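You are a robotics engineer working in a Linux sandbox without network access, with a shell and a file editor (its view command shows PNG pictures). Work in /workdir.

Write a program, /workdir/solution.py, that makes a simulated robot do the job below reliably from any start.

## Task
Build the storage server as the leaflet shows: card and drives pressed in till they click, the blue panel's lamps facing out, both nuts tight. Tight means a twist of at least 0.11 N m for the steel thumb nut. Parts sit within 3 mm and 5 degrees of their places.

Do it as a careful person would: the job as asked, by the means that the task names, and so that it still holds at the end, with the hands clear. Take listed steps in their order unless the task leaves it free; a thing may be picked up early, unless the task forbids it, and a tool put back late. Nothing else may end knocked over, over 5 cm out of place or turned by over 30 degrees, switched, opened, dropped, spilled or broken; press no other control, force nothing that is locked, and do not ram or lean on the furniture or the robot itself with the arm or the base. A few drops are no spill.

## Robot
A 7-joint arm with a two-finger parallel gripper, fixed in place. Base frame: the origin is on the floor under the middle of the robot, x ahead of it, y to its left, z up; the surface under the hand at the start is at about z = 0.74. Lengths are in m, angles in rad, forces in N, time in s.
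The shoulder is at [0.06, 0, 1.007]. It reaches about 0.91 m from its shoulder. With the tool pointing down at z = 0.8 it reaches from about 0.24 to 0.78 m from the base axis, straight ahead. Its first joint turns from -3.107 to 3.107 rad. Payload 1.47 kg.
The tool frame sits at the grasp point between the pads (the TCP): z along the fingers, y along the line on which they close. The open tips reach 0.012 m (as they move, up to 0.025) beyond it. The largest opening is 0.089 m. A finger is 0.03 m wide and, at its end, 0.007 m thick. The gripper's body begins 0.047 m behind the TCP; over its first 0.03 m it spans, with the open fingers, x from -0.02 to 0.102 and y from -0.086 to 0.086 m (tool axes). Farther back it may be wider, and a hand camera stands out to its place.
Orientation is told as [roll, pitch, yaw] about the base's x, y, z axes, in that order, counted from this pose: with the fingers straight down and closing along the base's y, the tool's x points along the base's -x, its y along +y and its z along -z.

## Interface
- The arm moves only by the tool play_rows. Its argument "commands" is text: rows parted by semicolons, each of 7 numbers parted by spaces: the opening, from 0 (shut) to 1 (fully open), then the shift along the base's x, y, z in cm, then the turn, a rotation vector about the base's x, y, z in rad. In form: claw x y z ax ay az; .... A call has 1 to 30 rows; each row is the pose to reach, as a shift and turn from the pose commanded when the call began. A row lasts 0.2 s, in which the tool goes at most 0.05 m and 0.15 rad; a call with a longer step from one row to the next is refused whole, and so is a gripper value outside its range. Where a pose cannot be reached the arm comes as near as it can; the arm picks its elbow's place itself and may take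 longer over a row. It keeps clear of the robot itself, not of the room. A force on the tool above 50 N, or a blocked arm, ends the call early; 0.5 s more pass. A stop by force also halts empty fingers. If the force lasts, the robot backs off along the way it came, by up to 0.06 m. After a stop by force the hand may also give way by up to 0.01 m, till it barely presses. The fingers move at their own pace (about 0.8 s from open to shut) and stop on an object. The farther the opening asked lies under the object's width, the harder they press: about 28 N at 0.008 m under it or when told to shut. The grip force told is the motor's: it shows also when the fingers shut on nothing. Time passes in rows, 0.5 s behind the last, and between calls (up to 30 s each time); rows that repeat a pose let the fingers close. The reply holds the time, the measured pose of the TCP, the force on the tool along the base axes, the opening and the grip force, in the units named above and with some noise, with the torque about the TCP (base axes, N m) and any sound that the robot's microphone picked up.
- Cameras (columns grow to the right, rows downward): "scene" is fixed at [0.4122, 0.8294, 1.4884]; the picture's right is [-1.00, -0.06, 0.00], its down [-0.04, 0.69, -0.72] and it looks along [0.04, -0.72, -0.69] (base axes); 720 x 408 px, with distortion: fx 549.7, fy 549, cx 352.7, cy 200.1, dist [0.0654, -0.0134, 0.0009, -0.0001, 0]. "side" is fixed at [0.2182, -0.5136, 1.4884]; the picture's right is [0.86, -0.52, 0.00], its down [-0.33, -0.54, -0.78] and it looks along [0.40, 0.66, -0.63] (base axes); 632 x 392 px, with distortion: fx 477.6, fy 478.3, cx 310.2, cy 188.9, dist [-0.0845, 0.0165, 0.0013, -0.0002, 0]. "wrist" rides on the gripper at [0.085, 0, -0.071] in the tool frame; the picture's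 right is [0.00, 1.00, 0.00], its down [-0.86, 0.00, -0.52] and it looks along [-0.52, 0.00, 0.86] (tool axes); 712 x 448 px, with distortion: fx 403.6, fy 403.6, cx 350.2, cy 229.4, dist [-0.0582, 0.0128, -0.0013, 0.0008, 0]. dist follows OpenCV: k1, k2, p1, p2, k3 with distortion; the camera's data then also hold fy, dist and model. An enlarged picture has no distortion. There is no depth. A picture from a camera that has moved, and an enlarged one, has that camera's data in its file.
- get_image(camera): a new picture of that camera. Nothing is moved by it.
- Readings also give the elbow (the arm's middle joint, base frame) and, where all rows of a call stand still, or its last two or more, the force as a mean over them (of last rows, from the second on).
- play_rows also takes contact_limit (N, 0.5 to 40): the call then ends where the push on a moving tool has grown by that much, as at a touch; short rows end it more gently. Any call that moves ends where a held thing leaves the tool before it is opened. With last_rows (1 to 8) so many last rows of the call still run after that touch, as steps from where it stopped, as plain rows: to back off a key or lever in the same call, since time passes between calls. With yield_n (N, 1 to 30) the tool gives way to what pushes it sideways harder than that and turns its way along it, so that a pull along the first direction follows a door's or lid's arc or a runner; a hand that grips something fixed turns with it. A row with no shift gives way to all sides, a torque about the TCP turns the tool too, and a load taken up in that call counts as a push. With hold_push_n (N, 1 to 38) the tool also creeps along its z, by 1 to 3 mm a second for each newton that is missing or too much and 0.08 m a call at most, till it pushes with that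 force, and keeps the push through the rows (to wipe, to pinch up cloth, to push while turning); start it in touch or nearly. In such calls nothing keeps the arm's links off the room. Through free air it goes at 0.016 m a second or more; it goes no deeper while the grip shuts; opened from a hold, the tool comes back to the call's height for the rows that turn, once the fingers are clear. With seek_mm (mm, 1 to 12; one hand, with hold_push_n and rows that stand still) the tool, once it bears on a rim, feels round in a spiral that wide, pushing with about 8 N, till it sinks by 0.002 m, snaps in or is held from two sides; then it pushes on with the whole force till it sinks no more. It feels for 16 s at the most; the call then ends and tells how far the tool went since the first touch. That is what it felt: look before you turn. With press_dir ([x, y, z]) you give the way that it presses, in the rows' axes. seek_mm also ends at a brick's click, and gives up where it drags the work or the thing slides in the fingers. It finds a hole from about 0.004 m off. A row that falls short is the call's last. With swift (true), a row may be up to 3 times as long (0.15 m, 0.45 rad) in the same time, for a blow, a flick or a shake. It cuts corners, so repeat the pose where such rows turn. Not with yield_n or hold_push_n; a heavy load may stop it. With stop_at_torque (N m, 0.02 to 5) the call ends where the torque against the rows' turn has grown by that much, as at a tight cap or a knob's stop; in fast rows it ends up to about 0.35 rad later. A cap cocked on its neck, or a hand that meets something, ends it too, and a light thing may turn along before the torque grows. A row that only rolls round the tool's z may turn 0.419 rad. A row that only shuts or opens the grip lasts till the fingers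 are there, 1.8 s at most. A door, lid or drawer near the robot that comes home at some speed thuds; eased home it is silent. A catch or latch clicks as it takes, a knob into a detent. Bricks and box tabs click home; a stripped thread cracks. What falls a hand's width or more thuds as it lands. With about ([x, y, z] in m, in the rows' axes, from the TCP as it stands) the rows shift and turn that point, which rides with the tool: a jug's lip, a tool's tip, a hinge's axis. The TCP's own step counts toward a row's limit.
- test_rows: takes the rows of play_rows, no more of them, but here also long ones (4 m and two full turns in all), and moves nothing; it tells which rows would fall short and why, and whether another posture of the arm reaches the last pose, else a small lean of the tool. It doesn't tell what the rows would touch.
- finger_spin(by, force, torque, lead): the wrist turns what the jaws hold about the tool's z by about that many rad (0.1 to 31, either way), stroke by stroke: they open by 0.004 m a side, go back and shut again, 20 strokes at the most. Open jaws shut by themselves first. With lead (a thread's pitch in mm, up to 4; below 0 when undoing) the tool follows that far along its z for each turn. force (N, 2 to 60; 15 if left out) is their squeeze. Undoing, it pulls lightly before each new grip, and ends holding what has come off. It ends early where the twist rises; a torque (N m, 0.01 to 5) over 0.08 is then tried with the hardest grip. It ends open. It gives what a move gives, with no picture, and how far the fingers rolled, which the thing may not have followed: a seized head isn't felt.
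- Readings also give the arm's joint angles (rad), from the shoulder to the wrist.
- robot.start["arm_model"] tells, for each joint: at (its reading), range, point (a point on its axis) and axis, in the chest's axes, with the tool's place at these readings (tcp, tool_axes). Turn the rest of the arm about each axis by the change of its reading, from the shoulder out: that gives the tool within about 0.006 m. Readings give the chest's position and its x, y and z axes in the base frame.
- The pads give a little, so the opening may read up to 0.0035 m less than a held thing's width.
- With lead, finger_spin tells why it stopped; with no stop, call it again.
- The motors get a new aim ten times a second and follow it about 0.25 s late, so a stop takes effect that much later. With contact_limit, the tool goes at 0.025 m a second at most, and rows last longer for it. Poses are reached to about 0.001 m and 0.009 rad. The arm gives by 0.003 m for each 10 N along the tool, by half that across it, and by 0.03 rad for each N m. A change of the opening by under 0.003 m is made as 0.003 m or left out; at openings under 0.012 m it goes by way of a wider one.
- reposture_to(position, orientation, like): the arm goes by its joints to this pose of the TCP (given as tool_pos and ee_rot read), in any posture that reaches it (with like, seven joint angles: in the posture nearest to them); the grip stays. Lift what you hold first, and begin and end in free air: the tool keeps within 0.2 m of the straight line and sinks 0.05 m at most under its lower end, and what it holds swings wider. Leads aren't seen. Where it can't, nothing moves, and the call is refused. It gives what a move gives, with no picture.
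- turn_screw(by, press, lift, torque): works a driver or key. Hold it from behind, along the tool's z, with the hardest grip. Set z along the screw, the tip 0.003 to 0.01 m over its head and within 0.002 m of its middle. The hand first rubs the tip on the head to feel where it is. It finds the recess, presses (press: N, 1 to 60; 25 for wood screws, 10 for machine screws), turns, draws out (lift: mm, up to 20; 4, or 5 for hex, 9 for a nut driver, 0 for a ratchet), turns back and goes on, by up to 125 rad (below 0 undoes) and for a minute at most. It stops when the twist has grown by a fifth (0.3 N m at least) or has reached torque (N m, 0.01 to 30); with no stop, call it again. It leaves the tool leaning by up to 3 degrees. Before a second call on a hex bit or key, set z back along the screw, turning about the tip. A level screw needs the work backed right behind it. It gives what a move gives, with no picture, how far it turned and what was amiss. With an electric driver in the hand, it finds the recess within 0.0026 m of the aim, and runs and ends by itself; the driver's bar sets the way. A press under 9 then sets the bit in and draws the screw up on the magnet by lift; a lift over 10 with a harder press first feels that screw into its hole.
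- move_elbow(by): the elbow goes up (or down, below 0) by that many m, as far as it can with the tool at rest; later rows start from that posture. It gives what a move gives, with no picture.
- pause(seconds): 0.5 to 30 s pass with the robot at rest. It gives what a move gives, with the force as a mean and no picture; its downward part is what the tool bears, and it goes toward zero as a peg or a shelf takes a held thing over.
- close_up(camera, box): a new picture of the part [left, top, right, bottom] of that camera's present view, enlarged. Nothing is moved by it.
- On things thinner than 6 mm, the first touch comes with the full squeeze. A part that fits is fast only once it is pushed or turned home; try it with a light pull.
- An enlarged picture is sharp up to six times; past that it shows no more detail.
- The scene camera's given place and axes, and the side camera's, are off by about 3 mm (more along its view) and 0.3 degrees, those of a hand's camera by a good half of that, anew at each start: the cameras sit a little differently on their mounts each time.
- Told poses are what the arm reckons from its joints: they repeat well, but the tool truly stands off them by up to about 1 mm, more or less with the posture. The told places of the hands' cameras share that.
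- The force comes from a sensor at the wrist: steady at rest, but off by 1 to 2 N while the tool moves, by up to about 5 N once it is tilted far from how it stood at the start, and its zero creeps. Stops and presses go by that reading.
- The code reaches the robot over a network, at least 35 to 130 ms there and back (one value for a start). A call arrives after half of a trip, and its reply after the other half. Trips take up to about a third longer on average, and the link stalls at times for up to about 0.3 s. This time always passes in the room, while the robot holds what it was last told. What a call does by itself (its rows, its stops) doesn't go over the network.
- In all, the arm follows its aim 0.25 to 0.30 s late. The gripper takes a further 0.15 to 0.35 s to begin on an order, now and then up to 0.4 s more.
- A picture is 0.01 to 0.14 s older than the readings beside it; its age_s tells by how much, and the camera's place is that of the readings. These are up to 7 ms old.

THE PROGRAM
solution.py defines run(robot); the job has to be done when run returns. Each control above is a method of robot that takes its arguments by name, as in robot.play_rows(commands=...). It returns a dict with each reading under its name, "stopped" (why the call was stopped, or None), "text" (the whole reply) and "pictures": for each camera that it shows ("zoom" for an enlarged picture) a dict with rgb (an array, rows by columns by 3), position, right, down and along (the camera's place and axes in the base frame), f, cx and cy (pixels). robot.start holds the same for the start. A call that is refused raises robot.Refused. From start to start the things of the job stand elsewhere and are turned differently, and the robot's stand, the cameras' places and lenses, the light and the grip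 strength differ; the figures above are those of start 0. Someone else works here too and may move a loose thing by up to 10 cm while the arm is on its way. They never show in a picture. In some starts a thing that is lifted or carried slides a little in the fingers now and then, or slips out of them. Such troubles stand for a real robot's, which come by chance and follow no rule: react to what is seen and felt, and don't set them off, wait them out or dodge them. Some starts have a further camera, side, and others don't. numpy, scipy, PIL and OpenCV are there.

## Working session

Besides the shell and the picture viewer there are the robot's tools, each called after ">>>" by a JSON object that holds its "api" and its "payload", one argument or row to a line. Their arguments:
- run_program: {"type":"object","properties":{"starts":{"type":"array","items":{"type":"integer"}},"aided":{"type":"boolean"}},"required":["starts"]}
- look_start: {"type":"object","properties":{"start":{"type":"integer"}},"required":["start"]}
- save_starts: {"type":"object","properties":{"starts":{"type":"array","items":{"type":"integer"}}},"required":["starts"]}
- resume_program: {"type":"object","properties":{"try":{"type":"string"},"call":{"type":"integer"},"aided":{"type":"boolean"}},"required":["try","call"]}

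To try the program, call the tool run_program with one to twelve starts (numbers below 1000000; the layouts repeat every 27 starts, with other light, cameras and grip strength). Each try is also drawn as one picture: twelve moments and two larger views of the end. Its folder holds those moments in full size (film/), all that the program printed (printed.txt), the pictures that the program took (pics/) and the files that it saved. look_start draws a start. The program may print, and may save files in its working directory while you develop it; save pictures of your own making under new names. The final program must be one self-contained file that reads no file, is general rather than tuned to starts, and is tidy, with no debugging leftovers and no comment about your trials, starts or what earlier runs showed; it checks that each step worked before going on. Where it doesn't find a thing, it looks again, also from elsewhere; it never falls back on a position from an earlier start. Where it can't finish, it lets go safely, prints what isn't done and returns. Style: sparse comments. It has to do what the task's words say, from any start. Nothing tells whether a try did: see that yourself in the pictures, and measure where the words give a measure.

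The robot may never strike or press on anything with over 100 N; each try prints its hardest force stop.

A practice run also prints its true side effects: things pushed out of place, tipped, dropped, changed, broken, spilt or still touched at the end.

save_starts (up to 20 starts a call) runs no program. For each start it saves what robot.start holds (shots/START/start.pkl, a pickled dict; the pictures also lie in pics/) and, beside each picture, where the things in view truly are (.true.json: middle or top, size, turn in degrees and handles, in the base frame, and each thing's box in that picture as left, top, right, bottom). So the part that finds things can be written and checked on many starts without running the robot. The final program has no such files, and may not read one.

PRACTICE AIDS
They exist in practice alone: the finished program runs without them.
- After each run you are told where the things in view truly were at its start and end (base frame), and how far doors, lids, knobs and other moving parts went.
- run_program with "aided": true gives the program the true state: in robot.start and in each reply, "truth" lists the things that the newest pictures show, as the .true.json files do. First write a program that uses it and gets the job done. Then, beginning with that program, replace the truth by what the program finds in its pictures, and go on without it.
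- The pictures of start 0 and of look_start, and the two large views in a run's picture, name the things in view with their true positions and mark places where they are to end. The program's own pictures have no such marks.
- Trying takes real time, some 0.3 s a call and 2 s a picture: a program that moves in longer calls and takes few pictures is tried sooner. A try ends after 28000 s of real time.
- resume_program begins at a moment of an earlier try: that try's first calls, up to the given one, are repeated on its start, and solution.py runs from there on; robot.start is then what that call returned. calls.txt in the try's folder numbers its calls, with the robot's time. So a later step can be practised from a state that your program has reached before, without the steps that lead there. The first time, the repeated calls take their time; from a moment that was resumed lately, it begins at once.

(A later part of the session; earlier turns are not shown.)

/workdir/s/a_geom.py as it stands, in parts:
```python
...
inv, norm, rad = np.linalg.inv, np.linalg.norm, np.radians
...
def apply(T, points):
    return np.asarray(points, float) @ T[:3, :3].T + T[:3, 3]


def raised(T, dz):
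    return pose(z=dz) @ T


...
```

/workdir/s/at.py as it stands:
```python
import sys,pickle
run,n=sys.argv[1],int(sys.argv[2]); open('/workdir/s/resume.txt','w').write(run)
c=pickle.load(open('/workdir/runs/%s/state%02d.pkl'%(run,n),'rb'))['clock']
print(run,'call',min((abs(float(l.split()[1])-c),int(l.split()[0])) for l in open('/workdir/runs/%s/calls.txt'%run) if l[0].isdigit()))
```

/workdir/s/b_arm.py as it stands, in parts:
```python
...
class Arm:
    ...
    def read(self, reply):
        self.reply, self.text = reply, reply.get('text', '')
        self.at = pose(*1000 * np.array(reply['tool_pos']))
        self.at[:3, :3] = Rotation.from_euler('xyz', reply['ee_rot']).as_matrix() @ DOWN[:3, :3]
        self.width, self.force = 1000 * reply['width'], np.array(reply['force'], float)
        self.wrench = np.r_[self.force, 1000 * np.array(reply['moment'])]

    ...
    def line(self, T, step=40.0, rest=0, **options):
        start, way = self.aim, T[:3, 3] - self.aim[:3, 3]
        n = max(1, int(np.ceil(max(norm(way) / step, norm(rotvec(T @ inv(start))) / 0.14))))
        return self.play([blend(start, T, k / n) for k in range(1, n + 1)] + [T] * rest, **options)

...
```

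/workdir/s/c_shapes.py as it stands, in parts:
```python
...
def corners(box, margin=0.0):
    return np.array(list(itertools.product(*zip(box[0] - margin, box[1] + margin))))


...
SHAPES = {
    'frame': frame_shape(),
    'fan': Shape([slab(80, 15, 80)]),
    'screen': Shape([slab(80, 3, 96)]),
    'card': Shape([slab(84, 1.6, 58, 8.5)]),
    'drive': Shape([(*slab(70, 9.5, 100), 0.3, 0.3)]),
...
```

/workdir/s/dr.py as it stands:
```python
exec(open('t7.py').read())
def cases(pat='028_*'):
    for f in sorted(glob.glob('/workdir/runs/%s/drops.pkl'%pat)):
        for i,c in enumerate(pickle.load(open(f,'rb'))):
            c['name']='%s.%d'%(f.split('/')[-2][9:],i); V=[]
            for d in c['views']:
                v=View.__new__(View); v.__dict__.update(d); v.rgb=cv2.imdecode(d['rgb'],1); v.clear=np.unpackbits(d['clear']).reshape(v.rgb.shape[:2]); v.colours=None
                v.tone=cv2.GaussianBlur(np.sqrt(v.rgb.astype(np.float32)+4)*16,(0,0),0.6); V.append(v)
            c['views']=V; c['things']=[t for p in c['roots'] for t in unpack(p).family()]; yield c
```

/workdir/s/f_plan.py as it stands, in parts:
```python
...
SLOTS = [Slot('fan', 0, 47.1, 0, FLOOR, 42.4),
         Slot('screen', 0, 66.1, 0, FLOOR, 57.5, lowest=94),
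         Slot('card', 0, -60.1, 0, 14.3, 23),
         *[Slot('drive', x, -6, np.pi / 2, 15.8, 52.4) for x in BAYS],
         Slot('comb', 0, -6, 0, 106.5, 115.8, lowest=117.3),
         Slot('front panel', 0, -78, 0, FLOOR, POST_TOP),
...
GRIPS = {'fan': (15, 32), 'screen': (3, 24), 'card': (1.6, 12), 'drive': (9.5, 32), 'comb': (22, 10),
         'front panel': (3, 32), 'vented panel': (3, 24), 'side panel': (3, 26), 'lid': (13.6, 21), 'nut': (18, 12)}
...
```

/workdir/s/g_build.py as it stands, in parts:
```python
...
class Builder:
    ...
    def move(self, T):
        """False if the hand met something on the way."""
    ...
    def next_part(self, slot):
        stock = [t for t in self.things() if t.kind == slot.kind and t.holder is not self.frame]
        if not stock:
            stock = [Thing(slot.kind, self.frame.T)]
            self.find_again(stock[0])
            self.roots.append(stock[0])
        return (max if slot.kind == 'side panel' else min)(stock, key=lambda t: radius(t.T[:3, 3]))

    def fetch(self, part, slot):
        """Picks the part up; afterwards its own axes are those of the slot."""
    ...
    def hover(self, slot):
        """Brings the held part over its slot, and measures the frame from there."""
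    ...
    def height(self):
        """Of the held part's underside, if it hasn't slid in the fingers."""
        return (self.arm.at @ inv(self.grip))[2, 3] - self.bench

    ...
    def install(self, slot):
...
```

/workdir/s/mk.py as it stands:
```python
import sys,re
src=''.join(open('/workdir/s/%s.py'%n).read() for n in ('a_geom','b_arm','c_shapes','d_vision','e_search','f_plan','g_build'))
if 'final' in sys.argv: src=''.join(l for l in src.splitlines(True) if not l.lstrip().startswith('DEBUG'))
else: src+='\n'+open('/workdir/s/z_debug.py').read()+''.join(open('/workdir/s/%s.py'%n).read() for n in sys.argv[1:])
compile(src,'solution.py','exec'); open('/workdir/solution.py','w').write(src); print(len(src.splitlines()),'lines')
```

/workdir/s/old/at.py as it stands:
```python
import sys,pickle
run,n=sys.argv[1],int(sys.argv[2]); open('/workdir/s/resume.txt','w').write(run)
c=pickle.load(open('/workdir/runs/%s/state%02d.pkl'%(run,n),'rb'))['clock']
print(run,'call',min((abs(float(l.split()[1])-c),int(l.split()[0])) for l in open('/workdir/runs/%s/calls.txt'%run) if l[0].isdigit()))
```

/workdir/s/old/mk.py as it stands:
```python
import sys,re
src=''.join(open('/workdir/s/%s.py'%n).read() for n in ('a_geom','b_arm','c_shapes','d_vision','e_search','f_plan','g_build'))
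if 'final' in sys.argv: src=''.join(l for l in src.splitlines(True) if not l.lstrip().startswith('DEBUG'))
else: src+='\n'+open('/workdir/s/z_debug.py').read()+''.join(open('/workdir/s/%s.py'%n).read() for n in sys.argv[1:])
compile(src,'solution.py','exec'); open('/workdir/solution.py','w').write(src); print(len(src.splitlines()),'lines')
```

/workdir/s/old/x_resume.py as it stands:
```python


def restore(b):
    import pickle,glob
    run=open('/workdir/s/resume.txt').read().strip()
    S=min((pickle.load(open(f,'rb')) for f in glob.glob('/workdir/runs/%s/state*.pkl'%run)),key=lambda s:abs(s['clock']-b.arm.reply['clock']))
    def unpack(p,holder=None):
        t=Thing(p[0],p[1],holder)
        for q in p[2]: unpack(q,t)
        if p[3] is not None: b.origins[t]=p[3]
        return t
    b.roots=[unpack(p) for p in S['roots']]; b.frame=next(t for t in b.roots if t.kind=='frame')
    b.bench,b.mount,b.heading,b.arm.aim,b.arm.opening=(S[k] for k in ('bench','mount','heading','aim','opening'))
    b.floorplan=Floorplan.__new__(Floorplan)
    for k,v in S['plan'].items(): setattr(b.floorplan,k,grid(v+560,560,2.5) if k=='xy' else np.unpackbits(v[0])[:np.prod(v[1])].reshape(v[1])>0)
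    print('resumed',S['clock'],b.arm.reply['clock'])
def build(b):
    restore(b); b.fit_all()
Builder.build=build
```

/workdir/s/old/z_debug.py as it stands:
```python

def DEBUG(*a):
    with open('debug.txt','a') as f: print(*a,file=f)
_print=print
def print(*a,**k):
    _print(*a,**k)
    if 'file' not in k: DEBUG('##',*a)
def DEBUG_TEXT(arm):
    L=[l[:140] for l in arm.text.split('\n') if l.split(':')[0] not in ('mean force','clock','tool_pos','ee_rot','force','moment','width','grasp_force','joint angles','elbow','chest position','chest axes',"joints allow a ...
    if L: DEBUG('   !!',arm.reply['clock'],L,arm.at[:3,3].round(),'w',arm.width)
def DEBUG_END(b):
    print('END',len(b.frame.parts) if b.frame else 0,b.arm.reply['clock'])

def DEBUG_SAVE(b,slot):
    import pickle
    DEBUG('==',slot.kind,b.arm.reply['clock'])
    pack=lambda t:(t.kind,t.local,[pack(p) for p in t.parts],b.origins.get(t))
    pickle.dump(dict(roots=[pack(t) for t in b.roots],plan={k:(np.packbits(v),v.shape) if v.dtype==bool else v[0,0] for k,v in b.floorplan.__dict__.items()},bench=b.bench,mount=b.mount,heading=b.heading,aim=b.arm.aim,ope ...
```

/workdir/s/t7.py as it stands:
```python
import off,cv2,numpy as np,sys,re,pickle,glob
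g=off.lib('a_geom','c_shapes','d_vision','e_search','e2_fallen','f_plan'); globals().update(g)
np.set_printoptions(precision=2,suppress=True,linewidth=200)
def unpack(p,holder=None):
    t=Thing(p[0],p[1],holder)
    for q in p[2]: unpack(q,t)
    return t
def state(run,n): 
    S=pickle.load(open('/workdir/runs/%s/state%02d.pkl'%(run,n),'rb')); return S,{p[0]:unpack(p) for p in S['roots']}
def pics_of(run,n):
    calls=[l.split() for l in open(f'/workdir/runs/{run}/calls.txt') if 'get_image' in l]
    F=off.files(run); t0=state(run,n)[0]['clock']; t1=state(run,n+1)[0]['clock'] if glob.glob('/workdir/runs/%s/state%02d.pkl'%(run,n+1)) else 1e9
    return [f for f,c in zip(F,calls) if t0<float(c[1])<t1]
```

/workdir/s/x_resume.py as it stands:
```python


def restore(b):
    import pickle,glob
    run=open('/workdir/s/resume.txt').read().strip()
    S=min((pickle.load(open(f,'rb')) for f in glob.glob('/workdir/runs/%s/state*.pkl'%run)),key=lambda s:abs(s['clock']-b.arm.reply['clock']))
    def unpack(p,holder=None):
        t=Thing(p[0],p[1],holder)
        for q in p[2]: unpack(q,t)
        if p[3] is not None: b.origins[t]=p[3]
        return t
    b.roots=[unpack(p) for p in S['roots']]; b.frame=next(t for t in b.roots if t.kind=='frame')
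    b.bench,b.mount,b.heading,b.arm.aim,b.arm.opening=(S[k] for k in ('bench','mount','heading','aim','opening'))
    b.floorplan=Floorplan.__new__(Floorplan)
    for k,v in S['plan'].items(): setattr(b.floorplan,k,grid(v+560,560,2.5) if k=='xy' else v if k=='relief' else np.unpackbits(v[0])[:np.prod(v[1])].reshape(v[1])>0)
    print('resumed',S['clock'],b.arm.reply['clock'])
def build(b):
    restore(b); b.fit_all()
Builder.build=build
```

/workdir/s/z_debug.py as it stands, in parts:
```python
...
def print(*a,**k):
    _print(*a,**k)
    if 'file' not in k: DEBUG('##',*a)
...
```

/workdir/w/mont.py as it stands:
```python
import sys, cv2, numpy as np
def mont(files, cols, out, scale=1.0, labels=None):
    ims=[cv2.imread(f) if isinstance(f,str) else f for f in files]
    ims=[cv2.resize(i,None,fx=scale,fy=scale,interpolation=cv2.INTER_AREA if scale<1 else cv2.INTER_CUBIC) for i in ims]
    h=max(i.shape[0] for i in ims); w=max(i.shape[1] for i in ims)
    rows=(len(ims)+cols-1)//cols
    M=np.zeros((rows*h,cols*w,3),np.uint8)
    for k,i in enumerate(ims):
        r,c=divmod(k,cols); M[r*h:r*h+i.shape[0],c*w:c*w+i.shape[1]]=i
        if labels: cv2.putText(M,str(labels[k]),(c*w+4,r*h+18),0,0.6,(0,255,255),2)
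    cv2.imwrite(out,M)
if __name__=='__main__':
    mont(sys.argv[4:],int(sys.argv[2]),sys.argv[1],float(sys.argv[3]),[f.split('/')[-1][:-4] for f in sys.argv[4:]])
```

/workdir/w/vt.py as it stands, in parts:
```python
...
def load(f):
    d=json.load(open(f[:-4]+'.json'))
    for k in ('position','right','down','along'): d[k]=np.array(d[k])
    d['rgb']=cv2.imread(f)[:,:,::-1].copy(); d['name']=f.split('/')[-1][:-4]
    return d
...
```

```bash
cd /workdir/runs; for r in 018* 02[0-7]*; do [ -f $r/debug.txt ] && echo $r $(grep -E "lowered" $r/debug.txt | awk '{printf "%s ", $0}' | sed 's/lowered//g; s/  */ /g' | cut -c1-330); done
```

```text
018_start110 fan 11.8 seat 12 end 9 [ 0.6 -0.2 2.6] screen 56.2 seat 12 end 19.0 [ 0.1 -0.2 -0.2] screen 19.1 seat 12 end 19.0 [ 0.2 -0.2 -0.2] card 18.6 seat 14.3 end 11.3 [ 0.8 0.1 -1.6] drive 17.3 seat 15.8 end 12.8 [ 0.1 -0.4 0. ]
018_start111 fan 12.1 seat 12 end 9 [-0.9 -0.4 4.1] screen 19.5 seat 12 end 19.0 [0. 0. 0.] card 18.4 seat 14.3 end 11.3 [ 2.7 0. -1. ] drive 49.5 seat 15.8 end 12.8 [-0.5 0.1 -1.3] drive 17.3 seat 15.8 end 12.8 [-0.5 0.3 -0.1] drive 17.2 seat 15.8 end 12.8 [ 0.1 -0.2 0.8] drive 17.1 seat 15.8 end 12.8 [-0.4 -1.4 0.6] drive 17.4 seat 15.8 e
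018_start118 fan 12.1 seat 12 end 9 [ 0.2 -0.3 0.3] screen 19.6 seat 12 end 19.0 [ 0.2 -0.1 -0.4] card 18.8 seat 14.3 end 11.3 [ 0.8 -0.2 -1.6] drive 17.2 seat 15.8 end 12.8 [0.4 0.6 0.3] drive 51.7 seat 15.8 end 12.8 [0.3 0. 0.3] drive 17.1 seat 15.8 end 12.8 [0.2 0.1 0.3] drive 51.7 seat 15.8 end 12.8 [0.4 0. 0.7] drive 49.3 seat 15.8 end
018_start120
018_start122 fan 11.9 seat 12 end 9 [ 0.1 -0.1 0.6] screen 18.9 seat 12 end 19.0 [0.6 0.2 0.2] card 20.8 seat 14.3 end 11.3 [0.8 0. 0.6] drive 17.3 seat 15.8 end 12.8 [ 0.5 -0.4 0.7] drive 51.8 seat 15.8 end 12.8 [ 0.4 -0.3 0.8] drive 17.1 seat 15.8 end 12.8 [0.4 0. 0.7] drive 17.2 seat 15.8 end 12.8 [ 0.5 -0.1 0.9] drive 17.1 seat 15.8 end
018_start128 fan 28.1 seat 12 end 9 [2.1 0.7 1.1] screen 18.6 seat 12 end 19.0 [-0.2 -0.2 0. ] card 22.7 seat 14.3 end 11.3 [-0.2 0. -0.3] drive 17.0 seat 15.8 end 12.8 [-0.2 0.4 0.9] drive 17.1 seat 15.8 end 12.8 [-0.2 0.3 -0.1] drive 67.1 seat 15.8 end 12.8 [-0.4 0.7 0.4] drive 66.2 seat 15.8 end 12.8 [-0.3 0.3 0.2] drive 66.0 seat 15.8 e
020_start111
021_start111
022_start111
023_start111
024_start110 fan 12.2 seat 12 end 9 [0. 0.1 4.5] screen 21.7 seat 12 end 22.0 [ 0.4 -0.1 -0.3] card 20.2 seat 14.3 end 11.3 [ 0.2 -0.3 0.1] drive 51.8 seat 15.8 end 12.8 [0.5 0. 0.1] drive 17.1 seat 15.8 end 12.8 [-0.1 -0.5 0.3] drive 17.4 seat 15.8 end 12.8 [ 0.2 -0.3 0.7] drive 17.3 seat 15.8 end 12.8 [ 0.1 -0.5 0.7] drive 16.8 seat 15.8
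024_start111 fan 12.1 seat 12 end 9 [-1.7 -0.3 4.7] screen 21.7 seat 12 end 22.0 [0.1 0. 0. ] card 20.3 seat 14.3 end 11.3 [ 0.3 -0.7 0.1] drive 17.1 seat 15.8 end 12.8 [-0.4 -0.4 0.5] drive 17.3 seat 15.8 end 12.8 [-0.3 -0.4 0.4] drive 17.3 seat 15.8 end 12.8 [ 0.1 -0.6 0.5] drive 49.5 seat 15.8 end 12.8 [-0.3 -1.6 -1.3] drive 51.6 seat 15
024_start118 fan 12.0 seat 12 end 9 [-0.3 1.9 4.7] screen 21.8 seat 12 end 22.0 [ 0.3 -0.4 -0.2] card 19.9 seat 14.3 end 11.3 [0. 0.5 0.3] drive 50.7 seat 15.8 end 12.8 [ 0.3 0.1 -1.1] drive 17.5 seat 15.8 end 12.8 [0.3 0.3 0.3] drive 17.2 seat 15.8 end 12.8 [0.4 0.2 0.7] drive 51.7 seat 15.8 end 12.8 [0.4 0.2 0.7] drive 17.1 seat 15.8 end
024_start120 fan 11.8 seat 12 end 9 [ 0. -1.4 3. ]
024_start122 fan 11.9 seat 12 end 9 [-1.1 -0.4 5. ] screen 22.2 seat 12 end 22.0 [ 0.4 -0.2 0.2] card 19.8 seat 14.3 end 11.3 [0.6 0.1 0. ] drive 17.3 seat 15.8 end 12.8 [ 0.3 -0.2 0.8] drive 17.2 seat 15.8 end 12.8 [-0.2 0.2 0.8] drive 17.2 seat 15.8 end 12.8 [0.3 0. 1. ] drive 40.7 seat 15.8 end 12.8 [0.4 0.2 1.2] comb 114.2 seat 106.5 en
024_start128 fan 11.4 seat 12 end 9 [-0.4 1.3 3.8] screen 21.8 seat 12 end 22.0 [-0.4 0. 0.1] card 20.2 seat 14.3 end 11.3 [-0.1 0.6 0.4] drive 17.3 seat 15.8 end 12.8 [-0.2 1. 0.5] drive 51.7 seat 15.8 end 12.8 [-0.2 -0.5 0.3] drive 17.0 seat 15.8 end 12.8 [-0.2 0.1 0.9] drive 17.0 seat 15.8 end 12.8 [-0.5 0.4 0.6] drive 57.7 seat 15.8 end
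025_start128
026_start110
027_start137 fan 12.0 seat 12 end 9 [-1.8 -1.1 5.4] screen 21.8 seat 12 end 22.0 [-0.1 -0.2 0.3] card 19.7 seat 14.3 end 11.3 [-0.4 -0.2 -0.3] drive 17.2 seat 15.8 end 12.8 [-0.6 -0.2 1. ] drive 16.9 seat 15.8 end 12.8 [-0.5 -0.7 0.9] drive 17.0 seat 15.8 end 12.8 [-0.6 -0.5 0.6] drive 17.1 seat 15.8 end 12.8 [-0.5 -0.5 0.8] comb 114.1 seat
027_start142 fan 12.0 seat 12 end 9 [-2.1 -0.3 4.6] screen 21.9 seat 12 end 22.0 [ 0.1 -0.1 -0.3] card 20.0 seat 14.3 end 11.3 [-0.8 -0.2 -0.3] drive 17.4 seat 15.8 end 12.8 [-0.3 0. 0.2] drive 17.1 seat 15.8 end 12.8 [ 0. 0.2 -0.3] drive 17.1 seat 15.8 end 12.8 [ 0.1 0. -0.2] drive 17.0 seat 15.8 end 12.8 [ 0. 0.1 -0.1] comb 114.3 seat 106
027_start145 fan 12.1 seat 12 end 9 [0.1 0.5 4.1] screen 22.1 seat 12 end 22.0 [ 0.2 -0.2 -0.2] card 19.8 seat 14.3 end 11.3 [ 0.3 -0.3 -1.1] drive 17.4 seat 15.8 end 12.8 [ 0.3 -0.2 -0.2] drive 16.8 seat 15.8 end 12.8 [ 0. -0.1 0. ] drive 17.2 seat 15.8 end 12.8 [ 0. -0.1 -0.1] drive 17.5 seat 15.8 end 12.8 [ 0.1 -0.2 -0.2] comb 114.2 seat
027_start146 fan 12.0 seat 12 end 9 [-1.3 -0.5 5. ] screen 21.5 seat 12 end 22.0 [ 0.2 0. -0.1] card 19.9 seat 14.3 end 11.3 [0.7 2.1 0.2] drive 17.3 seat 15.8 end 12.8 [0. 0. 0.8] drive 17.1 seat 15.8 end 12.8 [-0.2 -0.2 0.8] drive 17.2 seat 15.8 end 12.8 [-0.3 -0.2 0.5] drive 51.6 seat 15.8 end 12.8 [-0.1 0.1 -0.5] drive 51.0 seat 15.8 en
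027_start149 fan 14.5 seat 12 end 9 [0.1 0.2 0.1] screen 22.0 seat 12 end 22.0 [ 0.6 0.1 -0.3] card 19.8 seat 14.3 end 11.3 [-0.3 0.4 -0.7] drive 20.7 seat 15.8 end 12.8 [0.2 0.3 0.4] drive 20.9 seat 15.8 end 12.8 [0.1 0.4 0.3] drive 17.0 seat 15.8 end 12.8 [ 0.1 0.4 -0.1] drive 17.0 seat 15.8 end 12.8 [ 0. -0.1 -0.4]
027_start150 fan 12.0 seat 12 end 9 [-1.8 1. 4.7] screen 22.2 seat 12 end 22.0 [-0.1 0.2 -0.4] card 19.9 seat 14.3 end 11.3 [-0.6 0.3 -1.1] drive 17.3 seat 15.8 end 12.8 [-0.7 0.2 0. ] drive 17.1 seat 15.8 end 12.8 [ 0.1 -0.2 0.4] drive 16.9 seat 15.8 end 12.8 [-0.3 0.4 0.3] drive 17.2 seat 15.8 end 12.8 [0. 0.7 0.3] comb 113.9 seat 106.5 e
027_start156 fan 11.9 seat 12 end 9 [-2.6 -0.9 4.8] screen 21.9 seat 12 end 22.0 [-0.3 -0.1 -0.1] card 20.2 seat 14.3 end 11.3 [-0.5 -0.5 -0.3] drive 17.3 seat 15.8 end 12.8 [-0.3 -0.4 0.1] drive 20.1 seat 15.8 end 12.8 [-0.7 -0.3 0.1] drive 17.0 seat 15.8 end 12.8 [-1. -0.4 0.2] drive 17.1 seat 15.8 end 12.8 [-0.2 0.2 0.2] comb 113.9 seat
027_start161 fan 11.9 seat 12 end 9 [0.3 0. 0.7] screen 21.5 seat 12 end 22.0 [ 1.2 -0.8 0.7] card 19.6 seat 14.3 end 11.3 [-0.1 -0.5 0.2] drive 17.0 seat 15.8 end 12.8 [1.7 1.7 4.4] drive 17.1 seat 15.8 end 12.8 [2. 1. 6.] drive 17.3 seat 15.8 end 12.8 [ 0.1 -0.2 1.2] drive 17.4 seat 15.8 end 12.8 [ 0.2 -0.1 0.5] comb 113.9 seat 106.5 end
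```

```bash
cd /workdir/s; python3 at.py 029_start167 7; cat > x_test.py <<'E'

GRIPS['comb']=(22,14.3)
def build(b):
    restore(b); b.install(SLOTS[7])
Builder.build=build
E
python3 mk.py x_resume x_test
```

```text
029_start167 call (0.0, 243)
1481 lines
```

>>> {"api": "resume_program", "payload": {
  "try": "029_start167",
  "call": 243
}}

```text
start 167: the program crashed; ended at 498 s after 0 calls; force stops 0; side effects: none; picture: runs/030_start167/film.png
truly, at the start (base frame, m): server frame middle [0.665, 0.024, 0.807], turned -100.0 degrees; server fan middle [0.737, 0.305, 0.788], turned -90.0 degrees; dust screen middle [0.737, 0.211, 0.796], turned -90.0 degrees; drive comb middle [0.474, 0.007, 0.748], turned 33.0 degrees; front panel middle [0.659, -0.167, 0.803], turned -92.0 degrees; vented panel middle [0.696, -0.168, 0.803], turned -92.0 degrees; side panel middle [0.733, -0.169, 0.803], turned -92.0 degrees; side panel middle [0.77, -0.17, 0.803], turned -92.0 degrees; server lid middle [0.479, -0.175, 0.754], turned 57.0 degrees; hard drive middle [0.637, 0.324, 0.798], turned -90.0 degrees; hard drive middle [0.637, 0.28, 0.798], turned -90.0 degrees; hard drive middle [0.637, 0.236, 0.798], turned -90.0 degrees; hard drive middle [0.638, 0.192, 0.798], turned -90.0 degrees; controller card middle [0.543, 0.257, 0.777], turned -90.0 degrees; steel thumb nut middle [0.487, 0.116, 0.747], turned -96.0 degrees; steel thumb nut middle [0.384, 0.053, 0.747], turned -17.0 degrees
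truly, at the end (base frame, m): server frame middle [0.649, 0.028, 0.807], turned -100.0 degrees; server fan middle [0.695, 0.02, 0.792], turned -100.0 degrees; dust screen middle [0.714, 0.017, 0.8], turned -100.0 degrees; drive comb middle [0.474, 0.007, 0.748], turned 33.0 degrees; front panel middle [0.659, -0.167, 0.803], turned -92.0 degrees; vented panel middle [0.696, -0.168, 0.803], turned -92.0 degrees; side panel middle [0.733, -0.169, 0.803], turned -92.0 degrees; side panel middle [0.77, -0.17, 0.803], turned -92.0 degrees; server lid middle [0.479, -0.175, 0.754], turned 57.0 degrees; hard drive middle [0.637, -0.006, 0.806], turned -100.0 degrees; hard drive middle [0.641, 0.017, 0.806], turned -100.0 degrees; hard drive middle [0.645, 0.041, 0.806], turned -100.0 degrees; hard drive middle [0.649, 0.064, 0.806], turned -100.0 degrees; controller card middle [0.587, 0.039, 0.784], turned -100.0 degrees; steel thumb nut middle [0.487, 0.116, 0.747], turned -96.0 degrees; steel thumb nut middle [0.384, 0.053, 0.747], turned -17.0 degrees
Traceback (most recent call last):
  File "solution.py", line 1424, in run
    builder = Builder(robot)
  File "solution.py", line 879, in __init__
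    scene = robot.start['pictures']['scene']
            ~~~~~~~~~~~~~~~~~~~~~~~^^^^^^^^^
KeyError: 'scene'
```

```bash
cd /workdir/s; cat >> x_resume.py <<'E'
_init=Builder.__init__
def init(b,robot):
    robot.start.setdefault('pictures',{}).setdefault('scene',dict(position=[.4,.8,1.5],along=[0,-.7,-.7])); _init(b,robot)
Builder.__init__=init
E
python3 mk.py x_resume x_test
```

```text
1485 lines
```

>>> {"api": "resume_program", "payload": {
  "try": "029_start167",
  "call": 243
}}

```text
start 167: the program ran to its end; ended at 547 s after 21 calls; force stops 0; side effects: none; picture: runs/031_start167/film.png
truly, at the start (base frame, m): server frame middle [0.665, 0.024, 0.807], turned -100.0 degrees; server fan middle [0.737, 0.305, 0.788], turned -90.0 degrees; dust screen middle [0.737, 0.211, 0.796], turned -90.0 degrees; drive comb middle [0.474, 0.007, 0.748], turned 33.0 degrees; front panel middle [0.659, -0.167, 0.803], turned -92.0 degrees; vented panel middle [0.696, -0.168, 0.803], turned -92.0 degrees; side panel middle [0.733, -0.169, 0.803], turned -92.0 degrees; side panel middle [0.77, -0.17, 0.803], turned -92.0 degrees; server lid middle [0.479, -0.175, 0.754], turned 57.0 degrees; hard drive middle [0.637, 0.324, 0.798], turned -90.0 degrees; hard drive middle [0.637, 0.28, 0.798], turned -90.0 degrees; hard drive middle [0.637, 0.236, 0.798], turned -90.0 degrees; hard drive middle [0.638, 0.192, 0.798], turned -90.0 degrees; controller card middle [0.543, 0.257, 0.777], turned -90.0 degrees; steel thumb nut middle [0.487, 0.116, 0.747], turned -96.0 degrees; steel thumb nut middle [0.384, 0.053, 0.747], turned -17.0 degrees
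truly, at the end (base frame, m): server frame middle [0.649, 0.028, 0.807], turned -100.0 degrees; server fan middle [0.695, 0.02, 0.792], turned -100.0 degrees; dust screen middle [0.714, 0.017, 0.8], turned -100.0 degrees; drive comb middle [0.643, 0.03, 0.854], turned -100.0 degrees; front panel middle [0.659, -0.167, 0.803], turned -92.0 degrees; vented panel middle [0.696, -0.168, 0.803], turned -92.0 degrees; side panel middle [0.733, -0.169, 0.803], turned -92.0 degrees; side panel middle [0.77, -0.17, 0.803], turned -92.0 degrees; server lid middle [0.479, -0.175, 0.754], turned 57.0 degrees; hard drive middle [0.637, -0.006, 0.806], turned -100.0 degrees; hard drive middle [0.641, 0.017, 0.806], turned -100.0 degrees; hard drive middle [0.645, 0.041, 0.806], turned -100.0 degrees; hard drive middle [0.649, 0.064, 0.806], turned -100.0 degrees; controller card middle [0.587, 0.039, 0.784], turned -100.0 degrees; steel thumb nut middle [0.487, 0.116, 0.747], turned -96.0 degrees; steel thumb nut middle [0.384, 0.053, 0.747], turned -17.0 degrees
resumed 497.5 497.5
the server is built
END 8 546.8
```

```bash
cd /workdir/s; cat ../runs/031_start167/debug.txt; sed -i 's/14.3/10/' x_test.py; python3 mk.py x_resume x_test
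```

```text
## resumed 497.5 497.5
  sight comb 0.58 [-0.3 -0.1 -0. ] [ 0. -0.  2.]
 grip comb 22.0 28.0 [0.1 0.6 0.3] [4. 0. 0.] [-0.5 -0.1  0.5] slack 307 [-0.01 -0.58]
  sight frame 0.51 [ 0.3 -0.2  0.1] [ 0. -1.  0.]
  settled [0. 0.] [-0.5  0.2  0.2] [ 2. -2.  2.] [-0.1   1.76] 118
  lowered comb 116.4 release 116.6
  proud 0.7
## the server is built
## END 8 546.8
1485 lines
```

>>> {"api": "resume_program", "payload": {
  "try": "029_start167",
  "call": 243
}}

```text
start 167: the program ran to its end; ended at 518 s after 10 calls; force stops 0; side effects: none; picture: runs/032_start167/film.png
truly, at the start (base frame, m): server frame middle [0.665, 0.024, 0.807], turned -100.0 degrees; server fan middle [0.737, 0.305, 0.788], turned -90.0 degrees; dust screen middle [0.737, 0.211, 0.796], turned -90.0 degrees; drive comb middle [0.474, 0.007, 0.748], turned 33.0 degrees; front panel middle [0.659, -0.167, 0.803], turned -92.0 degrees; vented panel middle [0.696, -0.168, 0.803], turned -92.0 degrees; side panel middle [0.733, -0.169, 0.803], turned -92.0 degrees; side panel middle [0.77, -0.17, 0.803], turned -92.0 degrees; server lid middle [0.479, -0.175, 0.754], turned 57.0 degrees; hard drive middle [0.637, 0.324, 0.798], turned -90.0 degrees; hard drive middle [0.637, 0.28, 0.798], turned -90.0 degrees; hard drive middle [0.637, 0.236, 0.798], turned -90.0 degrees; hard drive middle [0.638, 0.192, 0.798], turned -90.0 degrees; controller card middle [0.543, 0.257, 0.777], turned -90.0 degrees; steel thumb nut middle [0.487, 0.116, 0.747], turned -96.0 degrees; steel thumb nut middle [0.384, 0.053, 0.747], turned -17.0 degrees
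truly, at the end (base frame, m): server frame middle [0.649, 0.028, 0.807], turned -100.0 degrees; server fan middle [0.695, 0.02, 0.792], turned -100.0 degrees; dust screen middle [0.714, 0.017, 0.8], turned -100.0 degrees; drive comb middle [0.472, 0.007, 0.748], turned 38.0 degrees; front panel middle [0.659, -0.167, 0.803], turned -92.0 degrees; vented panel middle [0.696, -0.168, 0.803], turned -92.0 degrees; side panel middle [0.733, -0.169, 0.803], turned -92.0 degrees; side panel middle [0.77, -0.17, 0.803], turned -92.0 degrees; server lid middle [0.479, -0.175, 0.754], turned 57.0 degrees; hard drive middle [0.637, -0.006, 0.806], turned -100.0 degrees; hard drive middle [0.641, 0.017, 0.806], turned -100.0 degrees; hard drive middle [0.645, 0.041, 0.806], turned -100.0 degrees; hard drive middle [0.649, 0.064, 0.806], turned -100.0 degrees; controller card middle [0.587, 0.039, 0.784], turned -100.0 degrees; steel thumb nut middle [0.487, 0.116, 0.747], turned -96.0 degrees; steel thumb nut middle [0.384, 0.053, 0.747], turned -17.0 degrees
resumed 497.5 497.5
stopped: the comb slipped out of the fingers - not done: comb, front panel, vented panel, side panel, side panel, lid, nut, nut
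END 7 517.9
```

```bash
cd /workdir/s; cat > x_test.py <<'E'

GRIPS['comb']=(22,14.3)
def build(b):
    restore(b); slot=SLOTS[7]; part=b.next_part(slot); b.fetch(part,slot); T=b.arm.aim; b.hover(slot)
    b.move(T); b.arm.line(raised(T,-30),step=1,contact_limit=3); print('slid',b.height(),b.arm.width)
Builder.build=build
E
python3 mk.py x_resume x_test
```

```text
1486 lines
```

>>> {"api": "resume_program", "payload": {
  "try": "029_start167",
  "call": 243
}}

```text
start 167: the program ran to its end; ended at 554 s after 18 calls; force stops 0; side effects: none; picture: runs/033_start167/film.png
truly, at the start (base frame, m): server frame middle [0.665, 0.024, 0.807], turned -100.0 degrees; server fan middle [0.737, 0.305, 0.788], turned -90.0 degrees; dust screen middle [0.737, 0.211, 0.796], turned -90.0 degrees; drive comb middle [0.474, 0.007, 0.748], turned 33.0 degrees; front panel middle [0.659, -0.167, 0.803], turned -92.0 degrees; vented panel middle [0.696, -0.168, 0.803], turned -92.0 degrees; side panel middle [0.733, -0.169, 0.803], turned -92.0 degrees; side panel middle [0.77, -0.17, 0.803], turned -92.0 degrees; server lid middle [0.479, -0.175, 0.754], turned 57.0 degrees; hard drive middle [0.637, 0.324, 0.798], turned -90.0 degrees; hard drive middle [0.637, 0.28, 0.798], turned -90.0 degrees; hard drive middle [0.637, 0.236, 0.798], turned -90.0 degrees; hard drive middle [0.638, 0.192, 0.798], turned -90.0 degrees; controller card middle [0.543, 0.257, 0.777], turned -90.0 degrees; steel thumb nut middle [0.487, 0.116, 0.747], turned -96.0 degrees; steel thumb nut middle [0.384, 0.053, 0.747], turned -17.0 degrees
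truly, at the end (base frame, m): server frame middle [0.649, 0.028, 0.807], turned -100.0 degrees; server fan middle [0.695, 0.02, 0.792], turned -100.0 degrees; dust screen middle [0.714, 0.017, 0.8], turned -100.0 degrees; drive comb middle [0.474, 0.006, 0.748], turned 33.0 degrees; front panel middle [0.659, -0.167, 0.803], turned -92.0 degrees; vented panel middle [0.696, -0.168, 0.803], turned -92.0 degrees; side panel middle [0.733, -0.169, 0.803], turned -92.0 degrees; side panel middle [0.77, -0.17, 0.803], turned -92.0 degrees; server lid middle [0.479, -0.175, 0.754], turned 57.0 degrees; hard drive middle [0.637, -0.006, 0.806], turned -100.0 degrees; hard drive middle [0.641, 0.017, 0.806], turned -100.0 degrees; hard drive middle [0.645, 0.041, 0.806], turned -100.0 degrees; hard drive middle [0.649, 0.064, 0.806], turned -100.0 degrees; controller card middle [0.587, 0.039, 0.784], turned -100.0 degrees; steel thumb nut middle [0.487, 0.116, 0.747], turned -96.0 degrees; steel thumb nut middle [0.384, 0.053, 0.747], turned -17.0 degrees
resumed 497.5 497.5
slid 0.20011776659589486 22.0
the server is built
END 7 553.6
```

```bash
cd /workdir/s; python3 at.py 029_start181 7; python3 at.py 027_start149 7; python3 at.py 029_start181 7
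```

```text
029_start181 call (0.0, 256)
027_start149 call (0.0, 253)
029_start181 call (0.0, 256)
```

>>> {"api": "resume_program", "payload": {
  "try": "029_start181",
  "call": 256
}}

```text
start 181: the program ran to its end; ended at 560 s after 18 calls; force stops 0; side effects: none; picture: runs/034_start181/film.png
truly, at the start (base frame, m): server frame middle [0.602, 0.19, 0.807], turned -100.0 degrees; server fan middle [0.682, 0.479, 0.788], turned -87.0 degrees; dust screen middle [0.687, 0.385, 0.796], turned -87.0 degrees; drive comb middle [0.388, 0.2, 0.748], turned -140.0 degrees; front panel middle [0.654, -0.024, 0.803], turned -88.0 degrees; vented panel middle [0.691, -0.023, 0.803], turned -88.0 degrees; side panel middle [0.728, -0.021, 0.803], turned -88.0 degrees; side panel middle [0.765, -0.02, 0.803], turned -88.0 degrees; server lid middle [0.43, -0.043, 0.754], turned 89.0 degrees; hard drive middle [0.581, 0.492, 0.798], turned -87.0 degrees; hard drive middle [0.583, 0.448, 0.798], turned -87.0 degrees; hard drive middle [0.586, 0.404, 0.798], turned -87.0 degrees; hard drive middle [0.588, 0.36, 0.798], turned -87.0 degrees; controller card middle [0.491, 0.421, 0.777], turned -87.0 degrees; steel thumb nut middle [0.434, 0.378, 0.747], turned 28.0 degrees; steel thumb nut middle [0.555, 0.002, 0.747], turned -159.0 degrees
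truly, at the end (base frame, m): server frame middle [0.602, 0.19, 0.807], turned -100.0 degrees; server fan middle [0.649, 0.182, 0.792], turned -101.0 degrees; dust screen middle [0.667, 0.179, 0.8], turned -100.0 degrees; drive comb middle [0.388, 0.2, 0.748], turned -141.0 degrees; front panel middle [0.654, -0.024, 0.803], turned -88.0 degrees; vented panel middle [0.691, -0.023, 0.803], turned -88.0 degrees; side panel middle [0.728, -0.021, 0.803], turned -88.0 degrees; side panel middle [0.765, -0.02, 0.803], turned -88.0 degrees; server lid middle [0.43, -0.043, 0.754], turned 89.0 degrees; hard drive middle [0.59, 0.156, 0.806], turned -101.0 degrees; hard drive middle [0.594, 0.18, 0.806], turned -100.0 degrees; hard drive middle [0.599, 0.203, 0.806], turned -100.0 degrees; hard drive middle [0.603, 0.227, 0.806], turned -100.0 degrees; controller card middle [0.541, 0.202, 0.784], turned -101.0 degrees; steel thumb nut middle [0.373, 0.382, 0.747], turned 8.0 degrees; steel thumb nut middle [0.555, 0.002, 0.747], turned -159.0 degrees
resumed 512.2 512.2
slid -8.793830238573719e-05 22.0
the server is built
END 7 559.6
```

```bash
cd /workdir/s; sed -i 's/(22,14.3)/(22,12)/' x_test.py; python3 mk.py x_resume x_test
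```

```text
1486 lines
```

>>> {"api": "resume_program", "payload": {
  "try": "029_start181",
  "call": 256
}}

```text
start 181: the program ran to its end; ended at 560 s after 18 calls; force stops 0; side effects: none; picture: runs/035_start181/film.png
truly, at the start (base frame, m): server frame middle [0.602, 0.19, 0.807], turned -100.0 degrees; server fan middle [0.682, 0.479, 0.788], turned -87.0 degrees; dust screen middle [0.687, 0.385, 0.796], turned -87.0 degrees; drive comb middle [0.388, 0.2, 0.748], turned -140.0 degrees; front panel middle [0.654, -0.024, 0.803], turned -88.0 degrees; vented panel middle [0.691, -0.023, 0.803], turned -88.0 degrees; side panel middle [0.728, -0.021, 0.803], turned -88.0 degrees; side panel middle [0.765, -0.02, 0.803], turned -88.0 degrees; server lid middle [0.43, -0.043, 0.754], turned 89.0 degrees; hard drive middle [0.581, 0.492, 0.798], turned -87.0 degrees; hard drive middle [0.583, 0.448, 0.798], turned -87.0 degrees; hard drive middle [0.586, 0.404, 0.798], turned -87.0 degrees; hard drive middle [0.588, 0.36, 0.798], turned -87.0 degrees; controller card middle [0.491, 0.421, 0.777], turned -87.0 degrees; steel thumb nut middle [0.434, 0.378, 0.747], turned 28.0 degrees; steel thumb nut middle [0.555, 0.002, 0.747], turned -159.0 degrees
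truly, at the end (base frame, m): server frame middle [0.602, 0.19, 0.807], turned -100.0 degrees; server fan middle [0.649, 0.182, 0.792], turned -101.0 degrees; dust screen middle [0.667, 0.179, 0.8], turned -100.0 degrees; drive comb middle [0.388, 0.2, 0.748], turned -140.0 degrees; front panel middle [0.654, -0.024, 0.803], turned -88.0 degrees; vented panel middle [0.691, -0.023, 0.803], turned -88.0 degrees; side panel middle [0.728, -0.021, 0.803], turned -88.0 degrees; side panel middle [0.765, -0.02, 0.803], turned -88.0 degrees; server lid middle [0.43, -0.043, 0.754], turned 89.0 degrees; hard drive middle [0.59, 0.156, 0.806], turned -101.0 degrees; hard drive middle [0.594, 0.18, 0.806], turned -100.0 degrees; hard drive middle [0.599, 0.203, 0.806], turned -100.0 degrees; hard drive middle [0.603, 0.227, 0.806], turned -100.0 degrees; controller card middle [0.541, 0.202, 0.784], turned -101.0 degrees; steel thumb nut middle [0.373, 0.382, 0.747], turned 8.0 degrees; steel thumb nut middle [0.555, 0.002, 0.747], turned -159.0 degrees
resumed 512.2 512.2
slid 0.4016087352787281 22.0
the server is built
END 7 559.5
```

```bash
cd /workdir/s; cat > t11.py <<'E'
exec(open('dr.py').read())
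res={**pickle.load(open('res0.pkl','rb')),**pickle.load(open('res1.pkl','rb'))}
for c in cases():
    T=res.get(c['name'])
    if T is None: print(c['name'],c['kind'],'-'); continue
    s=SHAPES[c['kind']].size; P=apply(T,corners(np.array([(-s[0],-s[1],0),s])))
    print(c['name'],c['kind'],'lean from flat %d'%np.degrees(np.arccos(abs(T[2,1]))),'z-axis up %.2f'%abs(T[2,2]),'z range',(P[:,2].min()-c['bench']).round(),(P[:,2].max()-c['bench']).round(),'moved',norm(P.mean(0)[:2]-c['T'][:2,3]).round())
E
python3 t11.py; cd ..; python3 w/mont.py w/m.png 7 0.42 w/f_*.png
```

```text
13.0 fan lean from flat 89 z-axis up 0.21 z range 8.0 103.0 moved 1.0
13.1 card lean from flat 7 z-axis up 0.00 z range 8.0 21.0 moved 142.0
13.2 drive lean from flat 9 z-axis up 0.05 z range 0.0 25.0 moved 38.0
13.3 drive lean from flat 8 z-axis up 0.07 z range -1.0 25.0 moved 90.0
13.4 comb lean from flat 86 z-axis up 1.00 z range -1.0 16.0 moved 2.0
13.5 front panel lean from flat 6 z-axis up 0.02 z range 3.0 20.0 moved 88.0
13.6 vented panel lean from flat 6 z-axis up 0.03 z range 3.0 21.0 moved 139.0
13.7 side panel lean from flat 7 z-axis up 0.01 z range -2.0 20.0 moved 87.0
13.8 lid lean from flat 89 z-axis up 1.00 z range -25.0 13.0 moved 26.0
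18.0 screen lean from flat 1 z-axis up 0.00 z range 5.0 11.0 moved 187.0
18.1 card lean from flat 10 z-axis up 0.01 z range 1.0 18.0 moved 47.0
18.2 drive lean from flat 33 z-axis up 0.24 z range 7.0 73.0 moved 38.0
18.3 drive lean from flat 31 z-axis up 0.24 z range 9.0 74.0 moved 107.0
18.4 front panel lean from flat 66 z-axis up 0.50 z range 78.0 218.0 moved 12.0
18.5 vented panel lean from flat 17 z-axis up 0.05 z range 1.0 42.0 moved 46.0
18.6 side panel lean from flat 89 z-axis up 1.00 z range 7.0 119.0 moved 0.0
18.7 lid lean from flat 89 z-axis up 1.00 z range -0.0 27.0 moved 1.0
4.0 screen lean from flat 7 z-axis up 0.08 z range 47.0 67.0 moved 20.0
4.1 card lean from flat 0 z-axis up 0.01 z range 6.0 9.0 moved 58.0
4.2 drive lean from flat 6 z-axis up 0.04 z range 2.0 23.0 moved 50.0
4.3 drive lean from flat 6 z-axis up 0.05 z range 2.0 24.0 moved 131.0
4.4 comb lean from flat 86 z-axis up 0.99 z range 14.0 40.0 moved 41.0
4.5 front panel lean from flat 74 z-axis up 0.96 z range 8.0 116.0 moved 71.0
4.6 lid lean from flat 85 z-axis up 0.52 z range -14.0 155.0 moved 37.0
6.0 screen lean from flat 83 z-axis up 0.01 z range 24.0 104.0 moved 17.0
6.1 card lean from flat 9 z-axis up 0.03 z range -1.0 16.0 moved 130.0
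6.2 drive lean from flat 2 z-axis up 0.04 z range 6.0 22.0 moved 106.0
6.3 drive lean from flat 67 z-axis up 0.92 z range 17.0 118.0 moved 19.0
6.4 comb lean from flat 85 z-axis up 1.00 z range 12.0 31.0 moved 2.0
6.5 front panel lean from flat 0 z-axis up 0.01 z range -1.0 3.0 moved 156.0
6.6 vented panel lean from flat 16 z-axis up 0.28 z range 4.0 38.0 moved 53.0
6.7 side panel lean from flat 2 z-axis up 0.05 z range 2.0 13.0 moved 86.0
6.8 lid lean from flat 89 z-axis up 1.00 z range -26.0 3.0 moved 1.0
```

View /workdir/w/m.png

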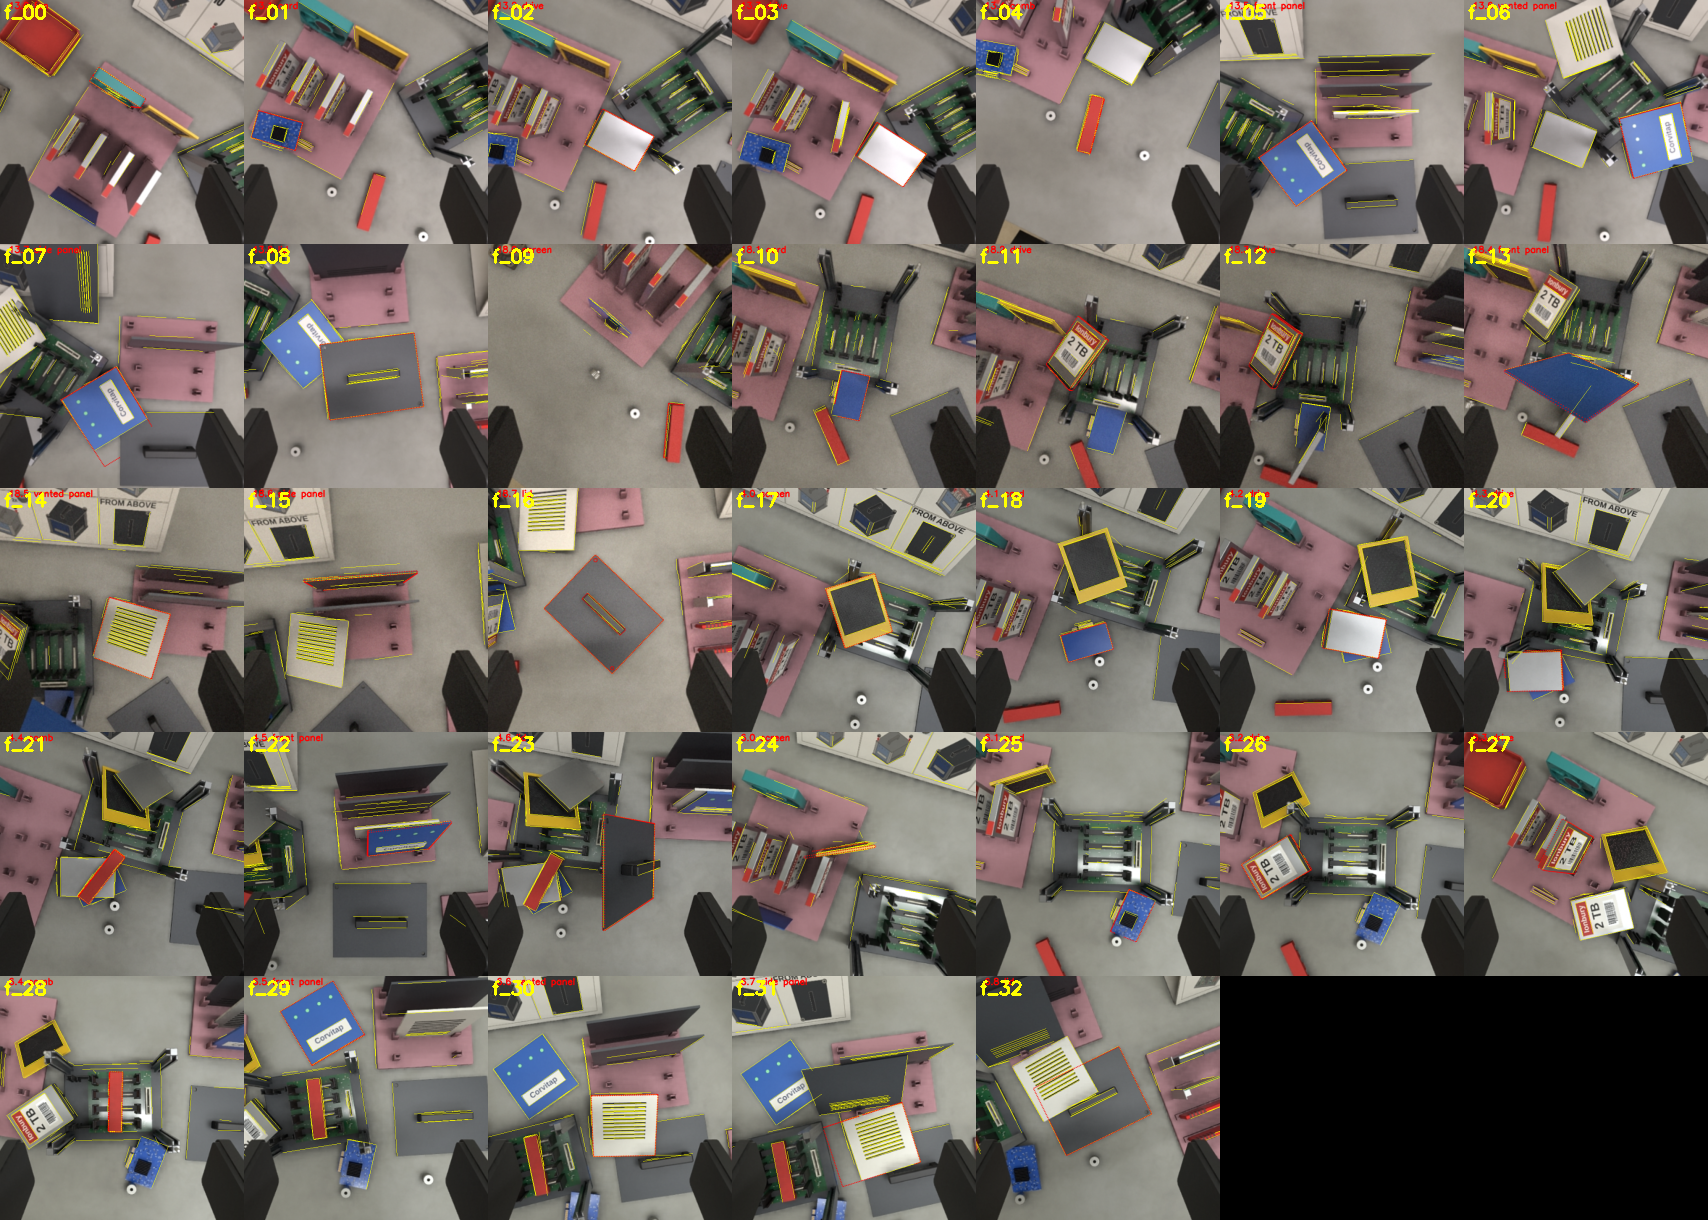

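```bash
cd /workdir; python3 - <<'E'
import cv2,numpy as np
a=[cv2.imread('runs/%s/film.png'%r)[600:] for r in ('024_start122','029_start180')]
cv2.imwrite('w/m.png',np.vstack(a))
E
```

```text
(no output)
```

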